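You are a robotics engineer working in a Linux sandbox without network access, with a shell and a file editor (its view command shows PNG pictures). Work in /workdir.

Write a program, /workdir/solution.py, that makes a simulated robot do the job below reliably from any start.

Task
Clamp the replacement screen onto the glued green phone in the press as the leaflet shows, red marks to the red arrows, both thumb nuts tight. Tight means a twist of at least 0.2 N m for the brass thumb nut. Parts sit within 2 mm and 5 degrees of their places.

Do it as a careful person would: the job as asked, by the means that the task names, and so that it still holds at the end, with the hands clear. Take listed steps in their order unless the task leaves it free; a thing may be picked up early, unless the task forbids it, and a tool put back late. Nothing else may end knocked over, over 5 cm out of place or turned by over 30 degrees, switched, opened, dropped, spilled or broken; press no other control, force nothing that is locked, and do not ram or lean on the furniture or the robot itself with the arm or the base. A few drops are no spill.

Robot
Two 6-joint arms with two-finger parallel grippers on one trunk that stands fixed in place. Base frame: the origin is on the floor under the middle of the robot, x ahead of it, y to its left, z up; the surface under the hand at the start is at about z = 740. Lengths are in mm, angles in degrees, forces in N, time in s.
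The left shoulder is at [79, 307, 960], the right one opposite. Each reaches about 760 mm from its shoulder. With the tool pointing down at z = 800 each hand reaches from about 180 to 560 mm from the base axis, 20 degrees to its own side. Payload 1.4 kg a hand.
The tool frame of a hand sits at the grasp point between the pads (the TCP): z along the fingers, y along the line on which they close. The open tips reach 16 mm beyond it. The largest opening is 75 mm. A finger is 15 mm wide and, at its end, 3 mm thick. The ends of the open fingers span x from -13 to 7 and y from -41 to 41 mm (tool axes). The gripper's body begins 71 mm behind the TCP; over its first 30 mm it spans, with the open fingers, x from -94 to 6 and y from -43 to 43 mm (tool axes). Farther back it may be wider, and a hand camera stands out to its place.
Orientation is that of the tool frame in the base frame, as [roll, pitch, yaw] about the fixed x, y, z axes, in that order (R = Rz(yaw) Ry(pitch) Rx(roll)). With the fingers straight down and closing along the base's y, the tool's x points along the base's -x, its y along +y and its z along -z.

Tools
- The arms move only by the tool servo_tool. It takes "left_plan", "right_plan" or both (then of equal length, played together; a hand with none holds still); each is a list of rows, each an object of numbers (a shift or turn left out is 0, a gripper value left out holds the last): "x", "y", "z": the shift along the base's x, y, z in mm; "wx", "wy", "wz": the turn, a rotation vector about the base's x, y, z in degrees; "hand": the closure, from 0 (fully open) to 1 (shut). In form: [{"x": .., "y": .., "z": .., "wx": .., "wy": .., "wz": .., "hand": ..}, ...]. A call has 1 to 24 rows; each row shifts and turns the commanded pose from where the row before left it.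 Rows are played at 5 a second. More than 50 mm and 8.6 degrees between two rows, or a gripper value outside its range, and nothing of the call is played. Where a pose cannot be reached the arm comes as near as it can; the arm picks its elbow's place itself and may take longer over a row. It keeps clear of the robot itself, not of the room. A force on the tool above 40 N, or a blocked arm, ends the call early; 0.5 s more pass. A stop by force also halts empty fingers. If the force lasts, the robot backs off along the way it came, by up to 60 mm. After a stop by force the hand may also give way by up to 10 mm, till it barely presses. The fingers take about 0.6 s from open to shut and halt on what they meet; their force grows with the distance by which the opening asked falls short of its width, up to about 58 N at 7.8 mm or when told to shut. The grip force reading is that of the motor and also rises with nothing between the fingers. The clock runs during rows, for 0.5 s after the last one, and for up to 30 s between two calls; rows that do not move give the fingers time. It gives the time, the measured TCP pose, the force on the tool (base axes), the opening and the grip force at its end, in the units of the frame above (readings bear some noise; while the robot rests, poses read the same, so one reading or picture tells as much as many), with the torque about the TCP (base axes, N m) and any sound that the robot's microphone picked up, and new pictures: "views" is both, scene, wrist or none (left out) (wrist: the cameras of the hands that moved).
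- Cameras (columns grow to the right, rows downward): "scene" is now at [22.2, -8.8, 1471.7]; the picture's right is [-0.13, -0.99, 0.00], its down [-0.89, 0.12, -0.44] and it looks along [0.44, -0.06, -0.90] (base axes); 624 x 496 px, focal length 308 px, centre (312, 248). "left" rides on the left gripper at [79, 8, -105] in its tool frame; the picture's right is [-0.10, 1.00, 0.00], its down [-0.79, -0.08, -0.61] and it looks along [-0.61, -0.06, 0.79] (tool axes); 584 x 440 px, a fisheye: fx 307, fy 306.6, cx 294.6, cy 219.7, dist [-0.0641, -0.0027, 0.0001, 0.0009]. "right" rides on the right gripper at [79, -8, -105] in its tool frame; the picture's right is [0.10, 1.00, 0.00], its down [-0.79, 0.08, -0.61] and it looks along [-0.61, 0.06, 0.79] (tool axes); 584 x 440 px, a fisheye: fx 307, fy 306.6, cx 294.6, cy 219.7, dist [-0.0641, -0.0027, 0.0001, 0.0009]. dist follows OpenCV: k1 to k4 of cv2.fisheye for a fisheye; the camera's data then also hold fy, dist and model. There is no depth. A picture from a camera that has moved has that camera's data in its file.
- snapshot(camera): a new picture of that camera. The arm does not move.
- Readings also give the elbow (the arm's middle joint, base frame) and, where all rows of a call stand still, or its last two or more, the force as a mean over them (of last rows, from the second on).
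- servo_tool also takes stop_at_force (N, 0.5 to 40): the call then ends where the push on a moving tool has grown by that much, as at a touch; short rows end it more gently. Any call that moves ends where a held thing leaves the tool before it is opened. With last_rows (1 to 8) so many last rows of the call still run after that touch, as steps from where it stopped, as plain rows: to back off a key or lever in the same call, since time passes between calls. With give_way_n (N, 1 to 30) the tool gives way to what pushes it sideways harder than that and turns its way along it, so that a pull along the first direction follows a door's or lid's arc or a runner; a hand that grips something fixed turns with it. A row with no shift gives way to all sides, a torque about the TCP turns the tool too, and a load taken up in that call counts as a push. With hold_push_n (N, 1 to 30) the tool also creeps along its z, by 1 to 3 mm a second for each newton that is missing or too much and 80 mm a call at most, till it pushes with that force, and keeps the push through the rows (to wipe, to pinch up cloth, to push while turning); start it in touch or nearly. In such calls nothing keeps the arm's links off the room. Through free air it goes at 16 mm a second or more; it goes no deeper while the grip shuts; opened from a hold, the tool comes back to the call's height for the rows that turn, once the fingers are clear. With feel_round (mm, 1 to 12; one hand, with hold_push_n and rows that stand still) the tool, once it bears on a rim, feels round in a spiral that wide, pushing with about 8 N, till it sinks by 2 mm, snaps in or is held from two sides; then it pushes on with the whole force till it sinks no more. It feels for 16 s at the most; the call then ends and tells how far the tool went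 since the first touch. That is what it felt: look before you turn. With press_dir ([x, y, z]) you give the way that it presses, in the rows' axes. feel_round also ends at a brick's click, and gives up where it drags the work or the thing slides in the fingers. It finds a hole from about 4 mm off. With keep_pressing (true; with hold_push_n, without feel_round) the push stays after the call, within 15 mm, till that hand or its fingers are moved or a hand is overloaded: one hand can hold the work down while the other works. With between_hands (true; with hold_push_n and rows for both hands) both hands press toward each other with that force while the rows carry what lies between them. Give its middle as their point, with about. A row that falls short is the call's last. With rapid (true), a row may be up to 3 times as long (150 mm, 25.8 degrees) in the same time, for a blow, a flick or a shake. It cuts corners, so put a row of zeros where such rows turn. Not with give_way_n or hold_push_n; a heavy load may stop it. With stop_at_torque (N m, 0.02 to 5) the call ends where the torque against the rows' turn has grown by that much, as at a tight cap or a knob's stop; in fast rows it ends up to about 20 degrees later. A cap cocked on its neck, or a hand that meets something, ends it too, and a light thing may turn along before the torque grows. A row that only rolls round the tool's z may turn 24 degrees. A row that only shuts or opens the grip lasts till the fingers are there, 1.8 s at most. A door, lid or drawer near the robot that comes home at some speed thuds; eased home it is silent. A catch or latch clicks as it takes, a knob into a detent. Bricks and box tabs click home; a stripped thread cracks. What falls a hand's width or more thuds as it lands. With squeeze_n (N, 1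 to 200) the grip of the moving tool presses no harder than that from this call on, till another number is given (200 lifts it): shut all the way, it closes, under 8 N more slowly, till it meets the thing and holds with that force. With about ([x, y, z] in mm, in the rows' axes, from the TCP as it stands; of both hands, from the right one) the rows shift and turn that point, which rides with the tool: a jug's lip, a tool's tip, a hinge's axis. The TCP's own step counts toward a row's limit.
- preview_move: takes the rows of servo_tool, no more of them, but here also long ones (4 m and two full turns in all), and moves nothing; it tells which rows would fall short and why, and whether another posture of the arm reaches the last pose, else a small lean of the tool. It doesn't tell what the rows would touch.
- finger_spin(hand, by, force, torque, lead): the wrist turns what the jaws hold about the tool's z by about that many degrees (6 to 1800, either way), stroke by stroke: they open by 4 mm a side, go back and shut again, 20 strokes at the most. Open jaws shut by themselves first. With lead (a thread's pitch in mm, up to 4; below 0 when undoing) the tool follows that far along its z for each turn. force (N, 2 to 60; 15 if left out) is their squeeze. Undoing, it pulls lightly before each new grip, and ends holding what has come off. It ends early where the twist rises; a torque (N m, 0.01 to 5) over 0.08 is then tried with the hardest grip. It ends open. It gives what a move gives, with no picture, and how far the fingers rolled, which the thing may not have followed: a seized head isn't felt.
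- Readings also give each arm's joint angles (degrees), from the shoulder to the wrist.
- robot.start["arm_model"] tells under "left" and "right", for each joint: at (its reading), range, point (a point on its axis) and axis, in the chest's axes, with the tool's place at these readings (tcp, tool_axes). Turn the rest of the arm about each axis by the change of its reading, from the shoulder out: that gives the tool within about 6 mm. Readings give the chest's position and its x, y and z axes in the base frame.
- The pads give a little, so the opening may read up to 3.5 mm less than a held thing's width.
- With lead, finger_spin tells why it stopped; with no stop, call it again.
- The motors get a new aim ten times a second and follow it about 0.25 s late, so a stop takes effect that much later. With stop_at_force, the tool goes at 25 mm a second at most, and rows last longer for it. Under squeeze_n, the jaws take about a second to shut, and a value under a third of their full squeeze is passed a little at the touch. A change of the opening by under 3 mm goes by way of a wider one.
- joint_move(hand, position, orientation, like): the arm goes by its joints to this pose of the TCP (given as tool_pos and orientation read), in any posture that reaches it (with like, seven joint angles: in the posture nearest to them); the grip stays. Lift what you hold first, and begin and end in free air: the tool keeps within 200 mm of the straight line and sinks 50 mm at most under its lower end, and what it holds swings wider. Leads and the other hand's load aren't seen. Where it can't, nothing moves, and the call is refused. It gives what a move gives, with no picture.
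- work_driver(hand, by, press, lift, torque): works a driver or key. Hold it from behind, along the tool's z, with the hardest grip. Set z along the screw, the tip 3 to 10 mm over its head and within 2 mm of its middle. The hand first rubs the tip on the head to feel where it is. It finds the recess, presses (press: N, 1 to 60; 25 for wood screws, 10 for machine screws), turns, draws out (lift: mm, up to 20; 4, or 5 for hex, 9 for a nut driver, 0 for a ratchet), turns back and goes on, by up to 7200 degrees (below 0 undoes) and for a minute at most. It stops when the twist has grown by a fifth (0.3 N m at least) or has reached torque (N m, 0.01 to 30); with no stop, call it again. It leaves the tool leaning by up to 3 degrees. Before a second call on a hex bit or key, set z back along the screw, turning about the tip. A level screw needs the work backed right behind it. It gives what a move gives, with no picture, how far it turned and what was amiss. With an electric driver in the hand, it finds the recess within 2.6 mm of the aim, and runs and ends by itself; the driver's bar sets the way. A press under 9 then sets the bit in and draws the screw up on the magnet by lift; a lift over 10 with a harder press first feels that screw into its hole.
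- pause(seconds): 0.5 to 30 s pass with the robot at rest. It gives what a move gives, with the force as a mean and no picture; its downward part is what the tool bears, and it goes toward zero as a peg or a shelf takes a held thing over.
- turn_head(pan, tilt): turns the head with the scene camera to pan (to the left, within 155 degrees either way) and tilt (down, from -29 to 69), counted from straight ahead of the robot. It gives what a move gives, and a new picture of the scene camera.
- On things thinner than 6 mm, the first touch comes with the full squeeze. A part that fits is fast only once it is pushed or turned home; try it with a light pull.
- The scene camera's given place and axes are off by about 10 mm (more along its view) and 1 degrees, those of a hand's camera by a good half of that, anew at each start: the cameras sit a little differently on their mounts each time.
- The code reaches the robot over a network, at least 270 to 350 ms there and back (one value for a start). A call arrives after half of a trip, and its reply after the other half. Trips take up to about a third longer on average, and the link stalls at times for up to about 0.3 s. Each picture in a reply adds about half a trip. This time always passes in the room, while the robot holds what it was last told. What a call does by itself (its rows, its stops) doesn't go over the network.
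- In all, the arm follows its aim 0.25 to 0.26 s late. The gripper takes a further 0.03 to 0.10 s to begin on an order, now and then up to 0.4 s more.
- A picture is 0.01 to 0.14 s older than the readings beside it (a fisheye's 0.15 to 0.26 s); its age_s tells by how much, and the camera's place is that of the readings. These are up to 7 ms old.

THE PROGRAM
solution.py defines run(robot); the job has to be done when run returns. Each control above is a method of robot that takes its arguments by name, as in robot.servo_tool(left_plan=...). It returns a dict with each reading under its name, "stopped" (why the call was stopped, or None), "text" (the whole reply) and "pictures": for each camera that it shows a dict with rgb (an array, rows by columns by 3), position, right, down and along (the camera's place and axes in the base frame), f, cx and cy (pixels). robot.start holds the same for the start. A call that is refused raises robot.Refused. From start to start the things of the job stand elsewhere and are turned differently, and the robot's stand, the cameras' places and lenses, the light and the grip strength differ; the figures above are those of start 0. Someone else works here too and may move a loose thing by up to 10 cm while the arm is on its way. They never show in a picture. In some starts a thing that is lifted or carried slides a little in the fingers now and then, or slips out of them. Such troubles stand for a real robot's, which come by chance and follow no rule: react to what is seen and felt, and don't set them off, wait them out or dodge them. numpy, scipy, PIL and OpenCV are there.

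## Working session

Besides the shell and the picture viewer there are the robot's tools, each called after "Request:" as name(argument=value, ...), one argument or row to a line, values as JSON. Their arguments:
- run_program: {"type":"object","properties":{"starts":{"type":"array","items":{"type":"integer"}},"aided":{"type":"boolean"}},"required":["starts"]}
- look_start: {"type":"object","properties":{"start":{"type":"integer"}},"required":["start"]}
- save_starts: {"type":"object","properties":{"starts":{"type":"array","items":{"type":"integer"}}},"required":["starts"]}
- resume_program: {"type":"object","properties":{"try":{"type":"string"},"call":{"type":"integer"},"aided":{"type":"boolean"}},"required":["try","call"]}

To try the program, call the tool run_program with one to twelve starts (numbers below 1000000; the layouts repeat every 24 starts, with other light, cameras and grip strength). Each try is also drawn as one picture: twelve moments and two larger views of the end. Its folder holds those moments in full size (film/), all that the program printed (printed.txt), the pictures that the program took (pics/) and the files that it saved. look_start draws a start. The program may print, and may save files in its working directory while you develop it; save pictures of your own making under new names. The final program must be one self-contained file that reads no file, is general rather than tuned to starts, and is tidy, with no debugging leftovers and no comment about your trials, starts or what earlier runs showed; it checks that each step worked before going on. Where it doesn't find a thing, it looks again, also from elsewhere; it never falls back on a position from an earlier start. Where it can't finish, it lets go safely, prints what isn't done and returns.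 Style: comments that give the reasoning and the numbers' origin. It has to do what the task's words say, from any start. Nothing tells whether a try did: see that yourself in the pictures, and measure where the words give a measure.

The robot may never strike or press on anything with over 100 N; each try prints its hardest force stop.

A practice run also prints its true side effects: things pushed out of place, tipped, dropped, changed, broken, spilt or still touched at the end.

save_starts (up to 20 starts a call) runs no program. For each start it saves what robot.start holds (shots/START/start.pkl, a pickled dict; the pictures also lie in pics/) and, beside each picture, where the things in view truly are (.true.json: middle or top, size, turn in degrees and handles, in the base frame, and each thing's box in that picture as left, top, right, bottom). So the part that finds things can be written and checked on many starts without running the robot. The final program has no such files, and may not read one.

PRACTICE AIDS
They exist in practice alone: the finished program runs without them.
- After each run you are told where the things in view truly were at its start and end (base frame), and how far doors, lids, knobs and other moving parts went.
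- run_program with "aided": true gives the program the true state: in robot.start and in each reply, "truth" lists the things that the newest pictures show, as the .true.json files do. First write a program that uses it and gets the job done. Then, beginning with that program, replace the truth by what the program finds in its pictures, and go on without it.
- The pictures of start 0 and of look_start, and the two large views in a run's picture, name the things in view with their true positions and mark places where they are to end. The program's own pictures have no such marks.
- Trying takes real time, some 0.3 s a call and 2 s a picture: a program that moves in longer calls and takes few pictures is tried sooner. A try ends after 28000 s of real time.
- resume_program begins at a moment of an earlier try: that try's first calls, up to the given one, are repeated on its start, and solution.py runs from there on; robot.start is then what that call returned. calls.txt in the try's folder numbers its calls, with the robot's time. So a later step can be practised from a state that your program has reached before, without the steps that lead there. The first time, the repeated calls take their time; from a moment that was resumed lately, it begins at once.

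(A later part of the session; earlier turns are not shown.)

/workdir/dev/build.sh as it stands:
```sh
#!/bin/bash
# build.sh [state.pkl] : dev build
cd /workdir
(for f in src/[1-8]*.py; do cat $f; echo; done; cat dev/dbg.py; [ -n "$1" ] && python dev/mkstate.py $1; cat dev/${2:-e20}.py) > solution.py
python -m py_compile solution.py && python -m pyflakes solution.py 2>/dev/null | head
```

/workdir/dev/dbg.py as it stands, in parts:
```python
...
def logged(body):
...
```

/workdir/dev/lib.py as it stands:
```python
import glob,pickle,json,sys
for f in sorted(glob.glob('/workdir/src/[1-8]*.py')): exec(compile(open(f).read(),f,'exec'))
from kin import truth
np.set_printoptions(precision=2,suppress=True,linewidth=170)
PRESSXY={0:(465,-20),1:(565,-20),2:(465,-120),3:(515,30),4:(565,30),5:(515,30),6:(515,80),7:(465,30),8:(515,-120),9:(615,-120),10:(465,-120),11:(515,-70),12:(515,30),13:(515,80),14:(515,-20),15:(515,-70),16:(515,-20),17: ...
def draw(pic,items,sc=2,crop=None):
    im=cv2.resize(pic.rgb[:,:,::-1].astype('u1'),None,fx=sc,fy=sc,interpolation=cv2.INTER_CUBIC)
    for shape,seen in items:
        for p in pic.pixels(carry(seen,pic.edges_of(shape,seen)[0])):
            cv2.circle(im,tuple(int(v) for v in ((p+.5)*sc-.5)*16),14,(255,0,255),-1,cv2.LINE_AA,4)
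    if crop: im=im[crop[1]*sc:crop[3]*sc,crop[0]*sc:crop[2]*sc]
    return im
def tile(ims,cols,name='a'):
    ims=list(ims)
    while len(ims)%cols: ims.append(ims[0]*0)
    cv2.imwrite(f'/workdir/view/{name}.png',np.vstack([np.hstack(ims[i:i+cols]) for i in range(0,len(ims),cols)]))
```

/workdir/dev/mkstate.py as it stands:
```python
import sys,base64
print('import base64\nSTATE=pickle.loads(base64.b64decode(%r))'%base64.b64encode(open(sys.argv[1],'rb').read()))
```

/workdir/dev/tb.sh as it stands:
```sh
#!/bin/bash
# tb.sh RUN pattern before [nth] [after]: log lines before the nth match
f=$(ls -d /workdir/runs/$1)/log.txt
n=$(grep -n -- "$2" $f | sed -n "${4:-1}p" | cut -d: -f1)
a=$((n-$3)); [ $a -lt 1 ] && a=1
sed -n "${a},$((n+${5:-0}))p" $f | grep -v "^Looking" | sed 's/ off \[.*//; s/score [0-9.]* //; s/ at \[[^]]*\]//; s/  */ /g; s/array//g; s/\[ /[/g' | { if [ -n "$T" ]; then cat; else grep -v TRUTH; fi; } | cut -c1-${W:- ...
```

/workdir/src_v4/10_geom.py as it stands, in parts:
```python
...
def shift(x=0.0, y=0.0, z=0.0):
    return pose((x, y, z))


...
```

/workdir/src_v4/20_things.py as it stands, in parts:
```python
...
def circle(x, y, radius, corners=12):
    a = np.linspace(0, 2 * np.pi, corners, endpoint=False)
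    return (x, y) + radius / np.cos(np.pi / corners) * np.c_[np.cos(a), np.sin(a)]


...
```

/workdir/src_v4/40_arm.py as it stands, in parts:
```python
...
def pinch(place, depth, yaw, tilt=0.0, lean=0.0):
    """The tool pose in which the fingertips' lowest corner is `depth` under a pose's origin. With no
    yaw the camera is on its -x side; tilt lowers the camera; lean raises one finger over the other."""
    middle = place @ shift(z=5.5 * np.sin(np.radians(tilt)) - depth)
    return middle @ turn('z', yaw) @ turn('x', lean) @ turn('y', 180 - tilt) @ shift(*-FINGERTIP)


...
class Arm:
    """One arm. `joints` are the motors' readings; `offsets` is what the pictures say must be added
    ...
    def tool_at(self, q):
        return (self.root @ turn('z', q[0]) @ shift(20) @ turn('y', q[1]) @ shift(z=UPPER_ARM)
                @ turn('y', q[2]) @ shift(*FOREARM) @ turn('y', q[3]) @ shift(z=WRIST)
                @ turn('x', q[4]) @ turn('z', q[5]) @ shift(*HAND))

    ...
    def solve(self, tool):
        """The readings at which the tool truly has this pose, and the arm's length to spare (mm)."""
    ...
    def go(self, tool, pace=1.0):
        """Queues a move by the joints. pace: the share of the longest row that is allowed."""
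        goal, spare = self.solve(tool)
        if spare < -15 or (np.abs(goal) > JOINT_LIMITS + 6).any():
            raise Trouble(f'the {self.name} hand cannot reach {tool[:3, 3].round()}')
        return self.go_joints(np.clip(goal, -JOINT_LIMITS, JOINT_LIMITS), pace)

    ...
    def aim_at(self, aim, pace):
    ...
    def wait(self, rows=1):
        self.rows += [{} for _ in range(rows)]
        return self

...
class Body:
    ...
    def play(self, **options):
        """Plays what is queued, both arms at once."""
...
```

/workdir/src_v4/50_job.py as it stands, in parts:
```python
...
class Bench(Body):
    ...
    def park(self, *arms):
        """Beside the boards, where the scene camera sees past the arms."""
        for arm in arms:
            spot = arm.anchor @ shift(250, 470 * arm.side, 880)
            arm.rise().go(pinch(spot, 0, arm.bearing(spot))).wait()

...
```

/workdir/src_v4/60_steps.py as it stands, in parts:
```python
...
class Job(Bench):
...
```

```bash
cd /workdir && cat > dev/e23.py <<'EOF'
def run(robot):
    def body(r):
        j=Job(r);D=[]
        j.park(*j.arms);j.play()
        for a,d in zip(j.arms,(505,460)):
            spot=shift(60+d,300*a.side,830)
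            a.go(pinch(spot,0,40*a.side,12)).wait(2)
        j.play()
        base={a:a.goal.copy() for a in j.arms}
        def to(tag,*offs,wait=1):
            for a in j.arms:
                for o in offs: a.aim_at(base[a]+o,1)
                a.wait(wait)
            j.play()
            D.append((tag,np.array(offs),[a.joints-base[a] for a in j.arms]))
        o=np.ones(6)
        for v in np.r_[np.arange(0,1.81,.1),np.arange(1.7,-2.21,-.1),np.arange(-2,2.01,.25)]: to('tri',v*o)
        rs=np.random.RandomState(0)
        for i in range(40): to('rnd',rs.uniform(-2,2,6)*(.5,1,.6,.6,.6,.6))
        for i in range(12):
            c=rs.uniform(-.5,.5,6)
            to('dith',*[c+(-1)**k*np.array([.35,1.3,.6,.55,.6,.6])*(1-k/12) for k in range(13)])
        pickle.dump(D,open('D.pkl','wb'))
    logged(body)(robot)
EOF
dev/build.sh "" e23
```

```text
(no output)
```

Request:
run_program(
  starts=[5,11,8,0],
  aided=true,
)

```text
start 5: the program ran to its end; ended at 194 s after 130 calls; force stops 0; side effects: none; picture: runs/036_start5/film.png
truly, at the start (base frame, mm): glued green phone middle [493.0, 303.0, 757.0], turned -121.0 degrees; replacement screen middle [575.0, 253.0, 754.0], turned -121.0 degrees; yellow rubber pad middle [536.0, -227.0, 756.0], turned -84.0 degrees; blue pressure plate middle [624.0, -219.0, 757.0], turned -84.0 degrees; brass thumb nut middle [364.0, -331.0, 747.0], turned -52.0 degrees; brass thumb nut middle [367.0, -156.0, 747.0], turned 17.0 degrees; screen press base middle [515.0, 30.0, 765.0], turned -90.0 degrees; grey screen board middle [533.0, 279.0, 746.0], turned -121.0 degrees; black press board middle [540.0, -227.0, 747.0], turned -84.0 degrees
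truly, at the end (base frame, mm): glued green phone middle [493.0, 303.0, 757.0], turned -121.0 degrees; replacement screen middle [575.0, 253.0, 754.0], turned -121.0 degrees; yellow rubber pad middle [536.0, -227.0, 756.0], turned -84.0 degrees; blue pressure plate middle [624.0, -219.0, 757.0], turned -84.0 degrees; brass thumb nut middle [364.0, -331.0, 747.0], turned -52.0 degrees; brass thumb nut middle [367.0, -156.0, 747.0], turned 17.0 degrees; grey screen board middle [533.0, 279.0, 746.0], turned -121.0 degrees; black press board middle [540.0, -227.0, 747.0], turned -84.0 degrees; screen press base middle [515.0, 30.0, 765.0], turned -90.0 degrees; press leaflet middle [846.0, 107.0, 873.0], turned -90.0 degrees; white stock carton middle [860.0, -500.0, 770.0], turned -87.0 degrees; blue stock carton middle [850.0, 620.0, 777.0], turned -87.0 degrees
ok

start 11: the program ran to its end; ended at 201 s after 130 calls; force stops 0; side effects: none; picture: runs/036_start11/film.png
truly, at the start (base frame, mm): glued green phone middle [373.0, 253.0, 757.0], turned -93.0 degrees; replacement screen middle [469.0, 248.0, 754.0], turned -93.0 degrees; yellow rubber pad middle [441.0, -392.0, 756.0], turned -86.0 degrees; blue pressure plate middle [529.0, -386.0, 757.0], turned -86.0 degrees; brass thumb nut middle [359.0, -114.0, 747.0], turned -97.0 degrees; brass thumb nut middle [711.0, -317.0, 747.0], turned -79.0 degrees; black press board middle [445.0, -392.0, 747.0], turned -86.0 degrees; screen press base middle [515.0, -70.0, 765.0], turned -90.0 degrees; grey screen board middle [419.0, 250.0, 746.0], turned -93.0 degrees; press leaflet middle [733.0, -24.0, 873.0], turned -87.0 degrees
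truly, at the end (base frame, mm): glued green phone middle [373.0, 253.0, 757.0], turned -93.0 degrees; replacement screen middle [469.0, 248.0, 754.0], turned -93.0 degrees; yellow rubber pad middle [441.0, -392.0, 756.0], turned -86.0 degrees; blue pressure plate middle [529.0, -386.0, 757.0], turned -86.0 degrees; brass thumb nut middle [359.0, -114.0, 747.0], turned -97.0 degrees; brass thumb nut middle [711.0, -317.0, 747.0], turned -79.0 degrees; black press board middle [445.0, -392.0, 747.0], turned -86.0 degrees; grey screen board middle [419.0, 250.0, 746.0], turned -93.0 degrees; screen press base middle [515.0, -70.0, 765.0], turned -90.0 degrees; press leaflet middle [733.0, -24.0, 873.0], turned -87.0 degrees; blue stock carton middle [850.0, 520.0, 777.0], turned -87.0 degrees
ok

start 8: the program ran to its end; ended at 198 s after 130 calls; force stops 0; side effects: none; picture: runs/036_start8/film.png
truly, at the start (base frame, mm): glued green phone middle [461.0, 229.0, 757.0], turned -125.0 degrees; replacement screen middle [539.0, 173.0, 754.0], turned -125.0 degrees; yellow rubber pad middle [450.0, -442.0, 756.0], turned -82.0 degrees; blue pressure plate middle [538.0, -430.0, 757.0], turned -82.0 degrees; brass thumb nut middle [335.0, -89.0, 747.0], turned -75.0 degrees; brass thumb nut middle [632.0, -384.0, 747.0], turned -91.0 degrees; black press board middle [454.0, -441.0, 747.0], turned -82.0 degrees; grey screen board middle [498.0, 202.0, 746.0], turned -125.0 degrees
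truly, at the end (base frame, mm): glued green phone middle [461.0, 229.0, 757.0], turned -125.0 degrees; replacement screen middle [539.0, 173.0, 754.0], turned -125.0 degrees; yellow rubber pad middle [450.0, -442.0, 756.0], turned -82.0 degrees; blue pressure plate middle [538.0, -430.0, 757.0], turned -82.0 degrees; brass thumb nut middle [335.0, -89.0, 747.0], turned -75.0 degrees; brass thumb nut middle [632.0, -384.0, 747.0], turned -91.0 degrees; grey screen board middle [498.0, 202.0, 746.0], turned -125.0 degrees; black press board middle [454.0, -441.0, 747.0], turned -82.0 degrees; screen press base middle [515.0, -120.0, 765.0], turned -90.0 degrees; blue stock carton middle [850.0, 470.0, 777.0], turned -87.0 degrees; press leaflet middle [801.0, -4.0, 873.0], turned -96.0 degrees
ok

start 0: the program ran to its end; ended at 196 s after 130 calls; force stops 0; side effects: none; picture: runs/036_start0/film.png
truly, at the start (base frame, mm): glued green phone middle [439.0, 298.0, 757.0], turned -120.0 degrees; replacement screen middle [522.0, 250.0, 754.0], turned -120.0 degrees; yellow rubber pad middle [415.0, -297.0, 756.0], turned -68.0 degrees; blue pressure plate middle [496.0, -263.0, 757.0], turned -68.0 degrees; brass thumb nut middle [411.0, -393.0, 753.0], turned 101.0 degrees; brass thumb nut middle [365.0, -57.0, 747.0], turned -20.0 degrees; black press board middle [418.0, -295.0, 747.0], turned -68.0 degrees; screen press base middle [465.0, -20.0, 765.0], turned -90.0 degrees; grey screen board middle [479.0, 275.0, 746.0], turned -120.0 degrees
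truly, at the end (base frame, mm): glued green phone middle [439.0, 298.0, 757.0], turned -120.0 degrees; replacement screen middle [522.0, 250.0, 754.0], turned -120.0 degrees; yellow rubber pad middle [415.0, -297.0, 756.0], turned -68.0 degrees; blue pressure plate middle [496.0, -263.0, 757.0], turned -68.0 degrees; brass thumb nut middle [411.0, -393.0, 753.0], turned 101.0 degrees; brass thumb nut middle [365.0, -57.0, 747.0], turned -20.0 degrees; grey screen board middle [479.0, 275.0, 746.0], turned -120.0 degrees; black press board middle [418.0, -295.0, 747.0], turned -68.0 degrees; screen press base middle [465.0, -20.0, 765.0], turned -90.0 degrees; press leaflet middle [773.0, -45.0, 873.0], turned -82.0 degrees; blue stock carton middle [800.0, 570.0, 777.0], turned -87.0 degrees; white stock carton middle [810.0, -550.0, 770.0], turned -87.0 degrees
ok
```

```bash
cd /workdir && python -c "import matplotlib; print(matplotlib.__version__)"; cat > dev/a26.py <<'EOF'
import pickle,numpy as np,cv2
np.set_printoptions(precision=2,suppress=True,linewidth=170)
W=260;im=np.full((4*W,6*W,3),255,'u1')
for r,s in enumerate((5,11,8,0)):
    D=pickle.load(open(f'/workdir/runs/036_start{s}/D.pkl','rb'))
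    T=[d for d in D if d[0]=='tri']
    for k in range(6):
        for a,c in ((0,(255,0,0)),(1,(0,0,255))):
            P=np.array([(d[1][-1][k],d[1][-1][k]-d[2][a][k]) for d in T])
            px=(P*(55,-80)+W/2+(k*W,r*W)).astype('i4')
            cv2.polylines(im,[px],False,c,1,cv2.LINE_AA)
            for p in px: cv2.circle(im,tuple(map(int,p)),1,c,-1)
        cv2.rectangle(im,(k*W,r*W),(k*W+W,r*W+W),(0,0,0))
        for v in (-1,-.5,0,.5,1): cv2.line(im,(k*W,int(r*W+W/2-80*v)),(k*W+W,int(r*W+W/2-80*v)),(200,200,200))
cv2.imwrite('/workdir/view/a.png',im)
EOF
python dev/a26.py
```

```text
Traceback (most recent call last):
  File "<string>", line 1, in <module>
    import matplotlib; print(matplotlib.__version__)
    ^^^^^^^^^^^^^^^^^
ModuleNotFoundError: No module named 'matplotlib'
```

View /workdir/view/a.png

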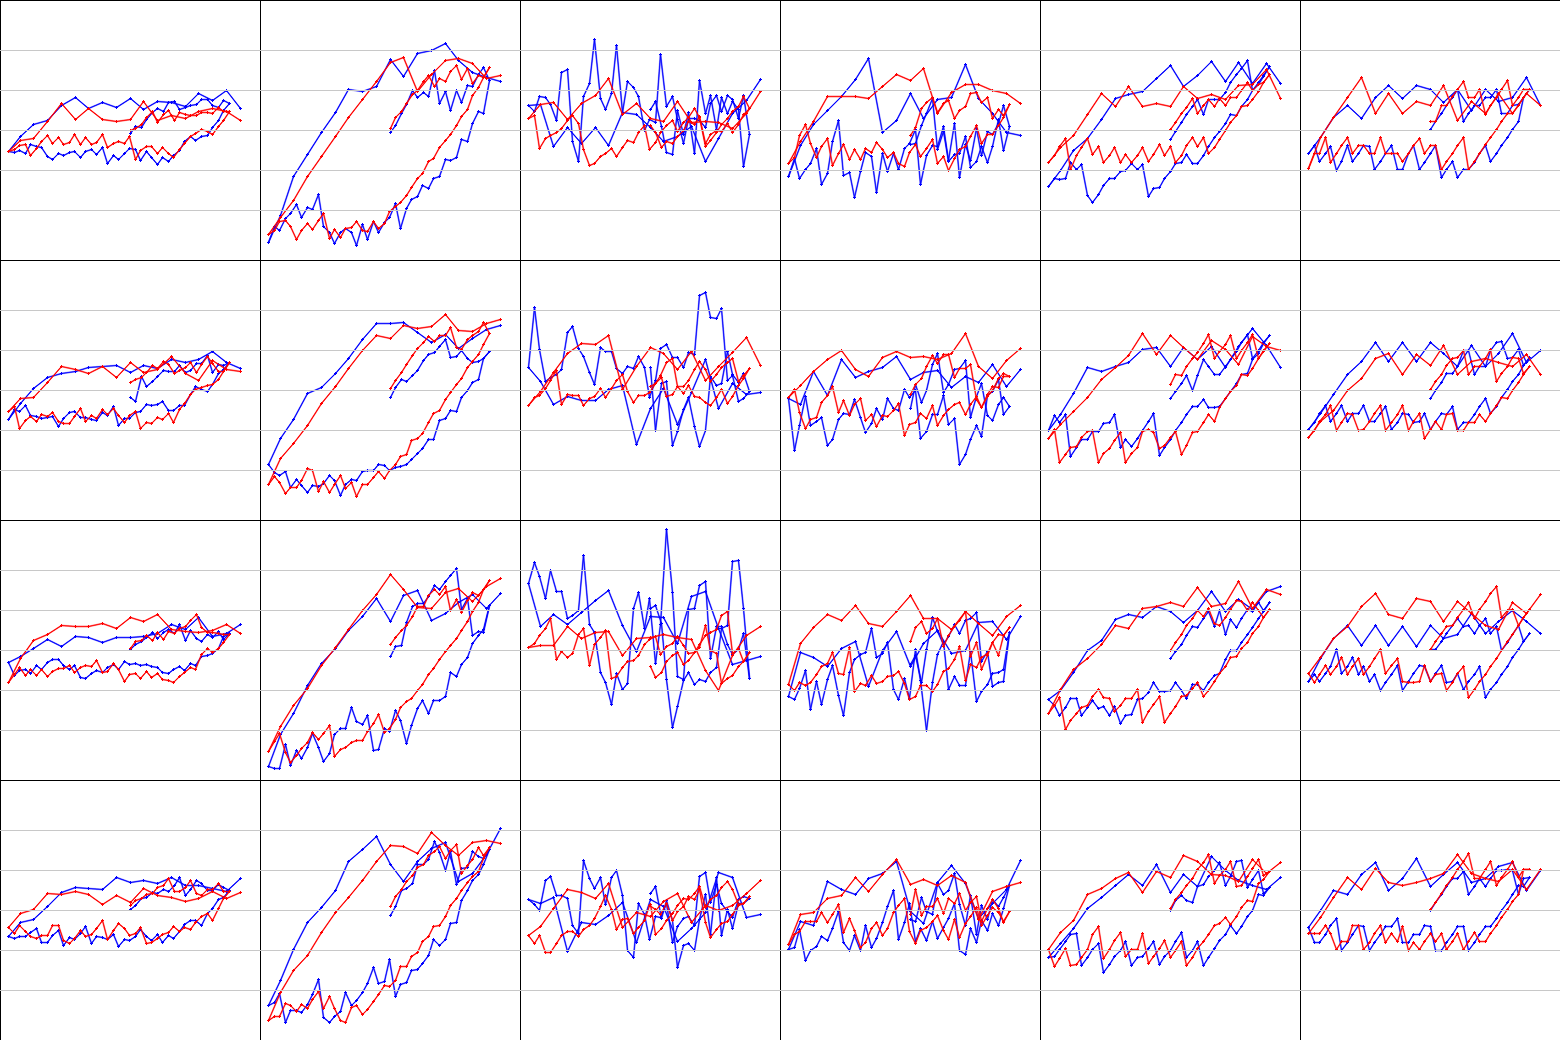

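```bash
cd /workdir && cat > dev/a27.py <<'EOF'
import sys;sys.path.insert(0,'dev')
from lib import *
S=pickle.load(open('shots/0/start.pkl','rb'))
A=[Arm('left',S),Arm('right',S)]
base=[a.solve(pinch(shift(60+d,300*a.side,830),0,40*a.side,12)) for a,d in zip(A,(505,460))]
print(base)
D=pickle.load(open(f'/workdir/runs/036_start8/D.pkl','rb'))
for d in D[:60]:
    q=base[0][0]+d[2][0];aim=base[0][0]+d[1][-1]
    print('%.1f'%d[1][-1][0],d[2][0],'  ',d[2][1],'  ',(A[0].tool_at(q)-A[0].tool_at(aim))[:3,3])
for s in (5,11,8,0):
  D=pickle.load(open(f'/workdir/runs/036_start{s}/D.pkl','rb'))
  for a in (0,1):
    E=np.array([d[2][a]-d[1][-1] for d in D if d[0]=='dith'])
    X=np.array([(A[a].tool_at(base[a][0]+d[2][a])-A[a].tool_at(base[a][0]+d[1][-1]))[:3,3] for d in D if d[0]=='dith'])
    print(s,a,E.mean(0),E.std(0),X.mean(0),X.std(0))
EOF
python dev/a27.py
```

```text
[(array([  0.45,  58.73,  46.34,  65.62,  -7.61, -38.93]), np.float64(20.714074026725655)), (array([-0.49, 45.02, 71.42, 54.25,  7.6 , 38.89]), np.float64(63.955551214919865))]
0.0 [-0.01  0.08 -0.52  0.19  0.1  -0.  ]    [-0.02 -0.07  0.21 -0.11  0.01 -0.  ]    [ 1.33 -0.39  1.7 ]
0.1 [ 0.03  0.05 -0.45  0.17  0.12  0.09]    [-0.   -0.06  0.45 -0.18  0.   -0.  ]    [ 2.23 -0.63  2.89]
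0.2 [ 0.1   0.14 -0.13  0.6   0.14  0.09]    [ 0.08 -0.05  0.48 -0.15  0.01 -0.01]    [-0.08 -0.78  1.97]
0.3 [ 0.14 -0.05  0.67  0.29  0.12  0.09]    [ 0.12 -0.01  0.45  0.1  -0.01  0.  ]    [-0.79 -1.01  1.24]
0.4 [ 0.18 -0.14  1.37 -0.01  0.11  0.1 ]    [ 0.29 -0.02  0.47  0.13  0.01  0.1 ]    [-1.3  -1.24  0.21]
0.5 [ 0.36 -0.08  1.21  0.27  0.22  0.1 ]    [ 0.28 -0.04  0.54  0.1   0.01  0.1 ]    [-0.78 -0.66  1.67]
0.6 [0.39 0.02 0.98 0.53 0.21 0.3 ]    [0.46 0.05 0.79 0.56 0.18 0.1 ]    [-0.04 -0.88  3.12]
0.7 [0.44 0.03 0.99 0.53 0.22 0.4 ]    [0.46 0.01 0.83 0.52 0.18 0.1 ]    [ 0.99 -0.99  4.27]
0.8 [ 0.59 -0.    1.23  0.48  0.5   0.6 ]    [0.59 0.05 0.83 0.51 0.47 0.41]    [ 1.22 -1.    4.7 ]
0.9 [0.58 0.15 1.27 0.7  0.41 0.6 ]    [0.63 0.21 0.83 0.53 0.59 0.4 ]    [ 0.95 -1.51  4.54]
1.0 [0.89 0.14 1.39 0.63 0.81 0.6 ]    [0.7  0.2  0.82 0.52 0.6  0.4 ]    [ 1.88 -0.61  5.35]
1.1 [0.86 0.17 1.38 0.7  0.71 0.9 ]    [0.73 0.61 0.88 1.18 0.59 0.39]    [ 2.53 -1.01  6.37]
1.2 [1.05 0.18 1.42 0.73 0.92 0.9 ]    [0.76 0.57 0.95 1.11 0.58 0.4 ]    [ 3.38 -0.5   7.38]
1.3 [1.19 0.79 1.03 1.44 0.9  1.3 ]    [1.02 0.83 0.86 1.54 0.69 0.9 ]    [1.72 0.3  5.28]
1.4 [1.2  0.76 1.09 1.42 0.9  1.3 ]    [1.18 0.79 0.92 1.47 0.91 0.9 ]    [ 2.78 -0.19  6.48]
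1.5 [1.35 1.32 0.4  1.95 1.02 1.3 ]    [1.28 0.78 1.55 1.4  0.91 1.  ]    [3.55 0.13 6.06]
1.6 [1.37 1.37 0.49 2.   1.01 1.3 ]    [1.39 0.91 1.58 1.67 1.11 1.29]    [ 4.02 -0.24  6.54]
1.7 [1.57 1.48 1.18 2.09 1.21 1.6 ]    [1.5  0.94 1.84 1.52 1.3  1.3 ]    [1.24 0.36 3.91]
1.8 [1.59 1.24 2.15 1.58 1.2  1.6 ]    [1.61 0.93 1.83 1.51 1.3  1.3 ]    [ 0.68 -0.12  2.88]
1.7 [1.53 1.44 1.5  1.94 1.22 1.6 ]    [1.61 0.94 1.84 1.52 1.3  1.3 ]    [ 0.53 -0.04  2.91]
1.6 [1.58 1.42 1.59 1.88 1.21 1.6 ]    [1.58 1.01 1.81 1.41 1.31 1.3 ]    [-0.75  0.93  1.54]
1.5 [1.54 1.42 1.56 1.8  1.22 1.6 ]    [1.53 1.02 1.81 1.4  1.29 1.3 ]    [-1.42  1.2   0.46]
1.4 [1.47 1.5  1.33 1.83 1.21 1.6 ]    [1.39 1.04 1.76 1.44 1.31 1.29]    [-1.87  1.19 -0.43]
1.3 [1.38 1.48 1.   1.82 1.21 1.6 ]    [1.36 1.06 1.72 1.39 1.28 1.31]    [-1.41  1.08 -0.12]
1.2 [1.4  1.53 0.9  1.85 1.2  1.61]    [1.44 1.06 1.25 1.41 1.29 1.3 ]    [-2.37  1.86 -1.32]
1.1 [1.27 1.38 1.2  1.12 1.11 1.6 ]    [1.32 1.04 1.11 1.28 1.19 1.3 ]    [-1.43  1.67 -2.73]
1.0 [1.25 1.58 0.15 1.45 1.12 1.59]    [1.28 1.01 0.69 1.38 1.21 1.3 ]    [ 0.36  2.18 -1.05]
0.9 [1.11 1.53 0.1  1.35 1.2  1.11]    [1.23 1.02 0.87 0.86 1.19 1.3 ]    [ 0.23  1.08 -1.68]
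0.8 [1.05 1.43 0.29 1.13 1.12 1.1 ]    [1.21 1.04 0.83 0.91 1.2  1.3 ]    [-0.62  1.39 -2.9 ]
0.7 [1.   1.49 0.19 1.2  1.1  1.1 ]    [1.09 1.01 0.74 0.94 1.21 1.29]    [-1.75  1.59 -4.24]
0.6 [0.88 1.24 0.96 0.5  1.11 1.1 ]    [0.97 1.03 0.54 0.87 1.18 0.81]    [-2.81  1.2  -6.79]
0.5 [0.72 1.23 0.83 0.56 0.93 0.79]    [0.79 1.   0.33 0.93 0.9  0.8 ]    [-3.43  0.72 -7.44]
0.4 [ 0.61  1.35 -0.32  0.8   0.83  0.79]    [0.74 1.01 0.32 0.91 0.88 0.8 ]    [-0.7   0.76 -4.7 ]
0.3 [ 0.49  1.47 -1.21  1.31  0.9   0.7 ]    [0.57 0.94 0.26 0.74 0.87 0.8 ]    [-0.27  0.09 -3.07]
0.2 [ 0.39  1.09 -0.12  0.58  0.7   0.4 ]    [0.56 0.92 0.26 0.65 0.78 0.5 ]    [-2.13  0.31 -5.94]
0.1 [0.27 0.86 0.27 0.09 0.51 0.4 ]    [ 0.39  0.97 -0.07  0.68  0.8   0.4 ]    [-2.45  0.45 -7.12]
-0.0 [ 0.18  1.02 -0.64  0.6   0.51  0.4 ]    [ 0.3   0.98 -0.14  0.62  0.8   0.4 ]    [-2.02  0.29 -5.71]
-0.1 [ 0.04  0.88 -0.37  0.26  0.42  0.1 ]    [ 0.29  0.93 -0.16  0.32  0.8   0.1 ]    [-2.42 -0.17 -7.  ]
-0.2 [ 0.04  1.04 -0.91  0.42  0.32 -0.  ]    [ 0.04  0.61 -0.13  0.07  0.39  0.19]    [-2.1   0.68 -7.3 ]
-0.3 [-0.11  0.96 -0.82  0.2   0.1  -0.  ]    [-0.13  0.62 -0.17  0.02  0.38  0.1 ]    [-2.5   0.63 -8.31]
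-0.4 [-0.18  0.41  0.01 -0.49  0.13 -0.  ]    [-0.13  0.62 -0.26 -0.07  0.37  0.  ]    [-3.2   0.58 -8.73]
-0.5 [-0.21  0.43 -0.   -0.46  0.11  0.  ]    [-0.22  0.63 -0.28 -0.1   0.41 -0.1 ]    [ -4.39   1.03 -10.16]
-0.6 [-0.34  0.29 -0.31 -0.51  0.01 -0.4 ]    [-0.47  0.53 -0.27 -0.18 -0.11 -0.5 ]    [-3.44  0.59 -8.89]
-0.7 [-0.4   0.02 -0.02 -0.97  0.1  -0.4 ]    [-0.5   0.46 -0.35 -0.38 -0.1  -0.5 ]    [-3.32  0.46 -9.23]
-0.8 [-0.44  0.18 -0.39 -0.77  0.01 -0.4 ]    [-0.6   0.41 -1.05 -0.35 -0.2  -0.51]    [ -3.88   1.03 -10.17]
-0.9 [-0.55  0.09 -0.62 -0.84  0.02 -0.4 ]    [-0.69  0.34 -1.05 -0.48 -0.2  -0.9 ]    [-3.53  0.7  -9.73]
-1.0 [-0.8   0.06 -1.21 -0.89 -0.3  -0.7 ]    [-0.72  0.34 -1.06 -0.48 -0.23 -0.9 ]    [-1.65 -0.11 -8.08]
-1.1 [-0.85  0.19 -1.42 -0.81 -0.28 -0.71]    [-0.91 -0.15 -0.9  -1.13 -0.5  -0.9 ]    [-2.4   0.06 -9.65]
-1.2 [-1.    0.2  -2.39 -0.38 -0.5  -1.  ]    [-0.97 -0.15 -1.46 -0.89 -0.61 -0.9 ]    [-1.1  -0.15 -6.72]
-1.3 [-1.18 -0.08 -1.79 -0.73 -0.57 -1.  ]    [-1.07 -0.18 -1.49 -1.   -0.81 -1.2 ]    [-2.66 -0.87 -8.4 ]
-1.4 [-1.28 -0.35 -1.83 -1.21 -0.77 -1.31]    [-1.13 -0.36 -1.35 -1.37 -0.82 -1.2 ]    [-0.88 -0.67 -7.09]
-1.5 [-1.35 -0.29 -1.89 -1.13 -0.78 -1.29]    [-1.17 -0.35 -1.4  -1.34 -0.81 -1.19]    [-2.12 -0.59 -8.79]
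-1.6 [-1.36 -0.24 -2.33 -0.91 -0.78 -1.31]    [-1.36 -0.37 -1.58 -1.39 -0.88 -1.51]    [-2.33  0.01 -8.59]
-1.7 [-1.5  -0.45 -2.43 -1.31 -1.1  -1.7 ]    [-1.38 -0.38 -1.59 -1.4  -0.91 -1.5 ]    [-0.74  0.02 -7.59]
-1.8 [-1.51 -0.35 -2.79 -1.05 -1.2  -1.6 ]    [-1.55 -0.39 -2.19 -1.4  -0.92 -1.5 ]    [-1.55  1.01 -8.21]
-1.9 [-1.66 -0.72 -2.55 -1.65 -1.18 -1.61]    [-1.58 -0.62 -2.17 -1.46 -0.91 -1.7 ]    [-0.46  0.23 -7.33]
-2.0 [-1.75 -0.52 -2.92 -1.52 -1.18 -1.61]    [-1.78 -0.96 -2.18 -1.6  -1.41 -1.7 ]    [-0.85  0.13 -8.76]
-2.1 [-1.78 -0.62 -3.19 -1.48 -1.4  -1.8 ]    [-1.79 -0.96 -2.18 -1.6  -1.4  -1.7 ]    [-0.64  1.05 -8.  ]
-2.2 [-2.05 -0.74 -3.04 -1.62 -1.58 -1.81]    [-1.79 -0.93 -2.24 -1.77 -1.4  -1.9 ]    [-1.53 -0.14 -9.04]
-2.0 [-1.92 -0.94 -2.3  -1.97 -1.49 -1.9 ]    [-1.89 -1.04 -2.06 -2.09 -1.5  -1.9 ]    [-0.66 -0.66 -7.86]
5 0 [-0.02  0.27 -0.19  0.2  -0.04  0.02] [0.06 0.17 0.33 0.17 0.05 0.07] [-0.56 -0.04 -1.46] [1.08 0.55 2.04]
5 1 [-0.01  0.35 -0.17  0.17  0.   -0.12] [0.06 0.21 0.13 0.16 0.04 0.09] [-0.61 -0.18 -1.98] [0.48 0.49 1.19]
11 0 [-0.04  0.3  -0.03  0.06 -0.04 -0.04] [0.09 0.2  0.23 0.16 0.07 0.07] [-0.71 -0.24 -2.4 ] [0.48 0.78 1.6 ]
11 1 [ 0.03  0.36 -0.15  0.11  0.04  0.15] [0.1  0.17 0.18 0.15 0.12 0.05] [-0.35  0.19 -2.13] [0.61 0.97 1.06]
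8 0 [-0.09  0.44 -0.36  0.34  0.05 -0.04] [0.07 0.24 0.8  0.41 0.1  0.13] [-0.77 -0.98 -2.12] [1.77 0.59 2.76]
8 1 [-0.07  0.42 -0.4   0.31  0.05 -0.  ] [0.09 0.17 0.43 0.29 0.12 0.16] [-0.04 -0.7  -1.44] [1.03 0.84 2.01]
0 0 [ 0.05  0.13  0.47 -0.21  0.02 -0.05] [0.06 0.15 0.29 0.25 0.08 0.09] [-1.41  0.3  -3.2 ] [0.53 0.56 1.69]
0 1 [ 0.03  0.22 -0.16  0.25 -0.02  0.03] [0.04 0.17 0.2  0.2  0.09 0.11] [-0.66  0.36 -1.01] [0.6  0.43 1.56]
```

```bash
cd /workdir && cat > dev/a26.py <<'EOF'
import pickle,numpy as np,cv2
np.set_printoptions(precision=2,suppress=True,linewidth=170)
W=260;im=np.full((4*W,6*W,3),255,'u1')
for r,s in enumerate((5,11,8,0)):
    D=pickle.load(open(f'/workdir/runs/036_start{s}/D.pkl','rb'))
    T=[(p,d) for p,d in zip(D,D[1:]) if d[0]=='rnd']
    for k in range(6):
        for a,c in ((0,(255,0,0)),(1,(0,0,255))):
            P=np.array([(d[1][-1][k]-p[2][a][k],d[1][-1][k]-d[2][a][k]) for p,d in T])
            px=(P*(55,-80)+W/2+(k*W,r*W)).astype('i4')
            for p,pp in zip(px,P):
                if abs(pp[0])<2.35: cv2.circle(im,tuple(map(int,p)),2,c,-1)
        cv2.rectangle(im,(k*W,r*W),(k*W+W,r*W+W),(0,0,0))
        for v in (-1,-.5,0,.5,1): cv2.line(im,(k*W,int(r*W+W/2-80*v)),(k*W+W,int(r*W+W/2-80*v)),(200,200,200))
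cv2.imwrite('/workdir/view/a.png',im)
EOF
python dev/a26.py
```

```text
(no output)
```

View /workdir/view/a.png

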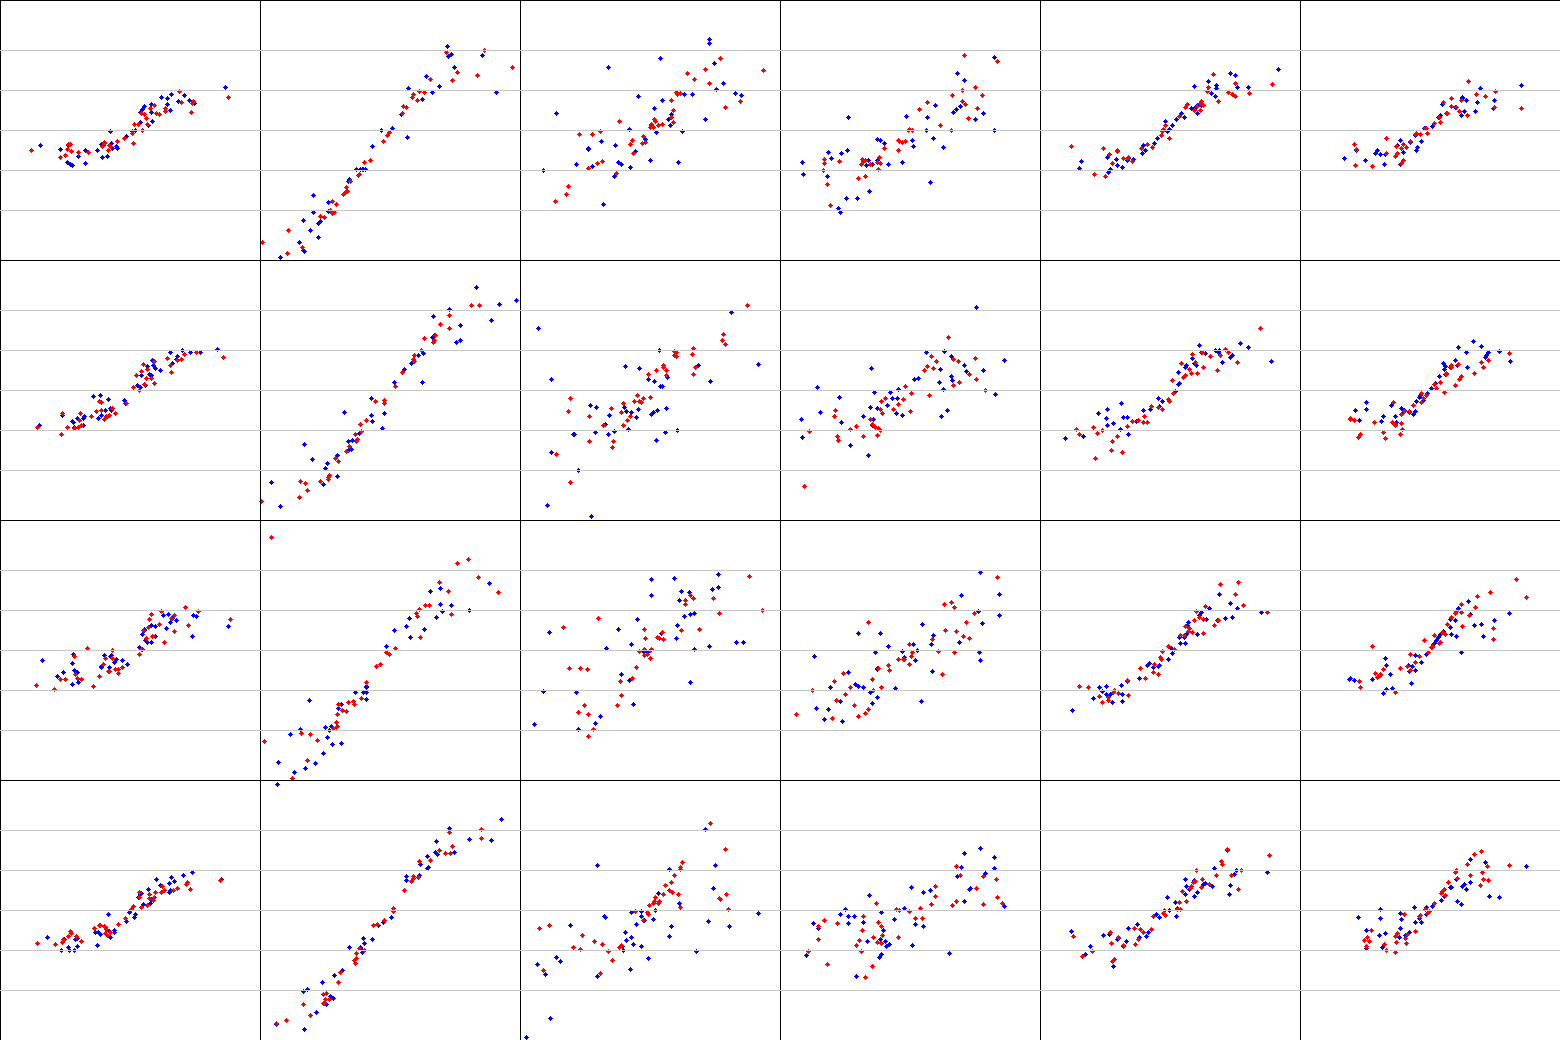

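```bash
cd /workdir && T=1 dev/tb.sh 035_start2 "would not go" 66 1 2 | cut -c1-200
```

```text
 see#195 r plate's rim share 0.60 hits 56 vs guess [1.24 0.98 -0.08 -0.2 0.06 0.95]
 see#195 r stud share 0.72 hits 13 vs guess [-1.4 -1.86 0. -0. 0. 0. ]
 settle in 1 calls, to call 196 [-0.09 0.06 1.18 0.13 -0.07 0.35]
 see#198 r nut's top share 0.86 hits 18 vs guess [0.03 0.01 0. 0. -0.01 -0. ]
 see#198 r plate's rim share 0.77 hits 76 vs guess [0.28 1.43 -0.12 -0.41 0.1 -0.29]
hop 10.028256714333793 [-6.61 -3.53] [-1.3 0.11] [0.2 -1.5 3.8]
 see#200 r nut's top share 0.73 hits 22 vs guess [-2.14 1.21 -0.02 -0.01 -0.01 0. ]
 TRUTH put_nut_on phone 405,-69,758 -87 t0; screen 406,-69,760 -87 t0; pad 412,-69,764 -87 t0; plate 405,-69,771 -87 t0; nut 409,-147,789 126 t0; nut 585,-456,747 -159 t0; base 405,-69,765 -87 t0; bla
== put_nut_on ['left'] call 200 t 378.1
== pick_nut ['right', [608.0, -453.0, 755.0], 18] call 200 t 378.1
 see#202 r nut share 0.63 hits 22 vs guess [-1.61 5.41 -0.03 0. 0.03 0. ]
 see#204 r nut share 0.62 hits 22 vs guess [1.42 3.13 -0.05 -0.01 0.05 0. ]
 settle in 1 calls, to call 205 [-1.18 1.14 -0.14 0.25 0.24 -0.06]
 TRUTH pick_nut phone 405,-69,758 -87 t0; screen 406,-69,760 -87 t0; pad 412,-69,764 -87 t0; plate 405,-69,771 -87 t0; nut 409,-147,789 126 t0; nut 586,-456,748 -159 t0; black 403,-443,747 -101 t0; ca
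 see#209 r nut's top share 0.76 hits 16 vs guess [-0.45 -0.38 0. -0.03 -0.02 -0. ]
 see#209 r plate's rim share 0.91 hits 93 vs guess [-2.61 10.88 0.02 -0.02 -0.13 -0.64]
 see#209 r stud share 1.00 hits 18 vs guess [-0.88 -0.81 0. -0. -0. 0. ]
 settle in 2 calls, to call 211 [-0.02 -0.25 -0.75 0.05 -0.14 -0.04]
 see#213 r nut's top share 0.76 hits 16 vs guess [-0.37 -0.97 -0. 0. -0.01 0. ]
 see#213 r plate's rim share 0.90 hits 78 vs guess [1.98 -0.15 -0.18 -0.45 -0.16 -0.23]
hop 2.6343661588207397 [-1.15 0.55] [7.16 10.57] [-1.5 -0.5 5.3]
 settle in 7 calls, to call 220 [0.09 0.11 -0.63 0.16 0.02 0.04]
 see#222 r nut's top share 0.81 hits 17 vs guess [-0.02 -0.98 -0. 0. -0.02 0. ]
 see#222 r plate's rim share 0.89 hits 78 vs guess [0.11 0.11 -0.1 -0.34 -0.18 0.16]
hop -2.551490355650799 [2.66 4.43] [10.81 14.17] [-1. -0.3 7.7]
 settle in 4 calls, to call 226 [0.09 -0.35 -0.72 0.02 0.3 -0.31]
 see#228 r nut's top share 0.86 hits 18 vs guess [-0.1 -0.93 0.01 0.01 -0.04 -0. ]
 see#228 r plate's rim share 0.88 hits 79 vs guess [-1.01 -0.86 -0.23 -0.58 -0.18 0. ]
hop -2.286431475787026 [0.67 -0.44] [8.79 9.22] [-0.6 -0.3 9.9]
 settle in 7 calls, to call 235 [-0.18 -0.38 -0.2 -0.33 -0.26 -0.23]
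 see#237 r nut's top share 0.81 hits 17 vs guess [-0.07 -0.83 0.01 -0.01 -0.04 -0. ]
 see#237 r plate's rim share 0.92 hits 80 vs guess [0.59 0.58 -0.22 -0.6 -0.18 -0.09]
hop -2.207064337814245 [3.9 1.18] [12.33 11.07] [-0.6 -0.5 6.6]
 settle in 2 calls, to call 239 [-0.23 -0.33 -0.97 0.08 0.34 0.1 ]
 see#241 r nut's top share 0.71 hits 15 vs guess [0.26 -0.71 0.01 -0. -0.05 -0. ]
 see#241 r plate's rim share 0.87 hits 80 vs guess [-1.04 0.14 -0.06 -0.19 -0.19 0.16]
hop 5.770049069368156 [-9. -10.29] [-0.98 -0.63] [0.3 -0.6 6. ]
 settle in 7 calls, to call 248 [-0.42 1.19 0.17 -0.23 0.71 0.13]
 see#250 r nut's top share 0.71 hits 15 vs guess [-0.01 -0.85 0. 0.01 -0.05 -0. ]
 see#250 r plate's rim share 0.96 hits 81 vs guess [-0.13 -0.14 -0.16 -0.44 -0.14 0.04]
hop -2.7903812543306685 [3.42 4.42] [11.33 13.97] [-0.4 -0.9 8.8]
 settle in 2 calls, to call 252 [0.26 0.42 -0.11 0.04 0. -0.16]
 see#254 r nut's top share 0.71 hits 15 vs guess [-0.01 -0.85 0. 0.01 -0.04 -0. ]
 see#254 r plate's rim share 0.90 hits 82 vs guess [-0. 0.15 -0.2 -0.51 -0.19 0.06]
hop -2.484262809240363 [-0.26 1.42] [7.76 11.07] [-2.8 -1.1 7.3]
 settle in 4 calls, to call 258 [-0.24 -0.21 -0.09 0.04 0.22 0.02]
 see#260 r nut's top share 0.76 hits 16 vs guess [0.08 -0.48 0.01 -0.02 -0.04 -0. ]
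 see#260 r plate's rim share 0.88 hits 82 vs guess [0.34 0.48 -0.1 -0.29 -0.18 -0.08]
hop 5.690049225725147 [-8.97 -9.98] [-1.05 -0.49] [-1. -0.8 5.7]
 settle in 7 calls, to call 267 [-3.96 -4.96 -2.12 -1.61 1.63 -0.11]
 see#270 r nut's top share 0.95 hits 20 vs guess [0.72 -0.81 -0.01 0. 0. 0. ]
 see#270 r plate's rim share 0.91 hits 82 vs guess [-1.06 0.37 -0.18 -0.45 -0.09 -0.29]
hop 5.4653160412361785 [-7.48 -9.64] [-0.03 -0.56] [-1.1 -1.9 5.9]
 settle in 7 calls, to call 277 [-5.73 -5.32 -1.76 -2.13 2.19 0.04]
 see#280 r nut's top share 0.86 hits 18 vs guess [0.19 -0.65 -0.01 -0.01 0.01 0. ]
 see#280 r plate's rim share 0.90 hits 79 vs guess [-0.4 0.18 -0.12 -0.34 -0.09 -0.14]
hop 5.173394705765986 [-7.31 -9.01] [0.06 -0.06] [-0.4 -0.3 6.6]
 settle in 7 calls, to call 287 [-4.23 -5.35 -1.72 -2.28 1.74 -0.06]
 see#290 r nut's top share 0.73 hits 16 vs guess [-0.09 0.02 -0. -0.04 0.01 0. ]
 see#290 r plate's rim share 0.92 hits 82 vs guess [-0.24 -0. -0.19 -0.47 -0.09 -0.15]
hop 5.421421363693412 [-7.9 -8.88] [-0.49 0.16] [-0.2 -1.3 5.9]
 settle in 7 calls, to call 297 [-3.11 -4.41 -2.2 -1.89 1.29 0.14]
 see#300 r nut's top share 0.82 hits 18 vs guess [-0.24 -0.06 -0. -0.04 -0. 0. ]
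 see#300 r plate's rim share 0.91 hits 81 vs guess [0.32 0.48 -0.19 -0.5 -0.09 -0.03]
hop 5.529600329093682 [-8.07 -9.1 ] [-0.6 0.07] [-1.1 -0.7 5. ]
 TRUTH put_nut_on phone 406,-68,758 -87 t0; screen 406,-68,760 -87 t0; pad 412,-68,764 -87 t0; plate 406,-68,771 -87 t0; nut 409,-146,789 126 t0; nut 401,10,789 -97 t0; base 405,-68,765 -87 t0; grey 4
TROUBLE call 300 a nut would not go onto its stud | work put_nut_on slip_nut_on
== free_hands [] call 300 t 565.8
```

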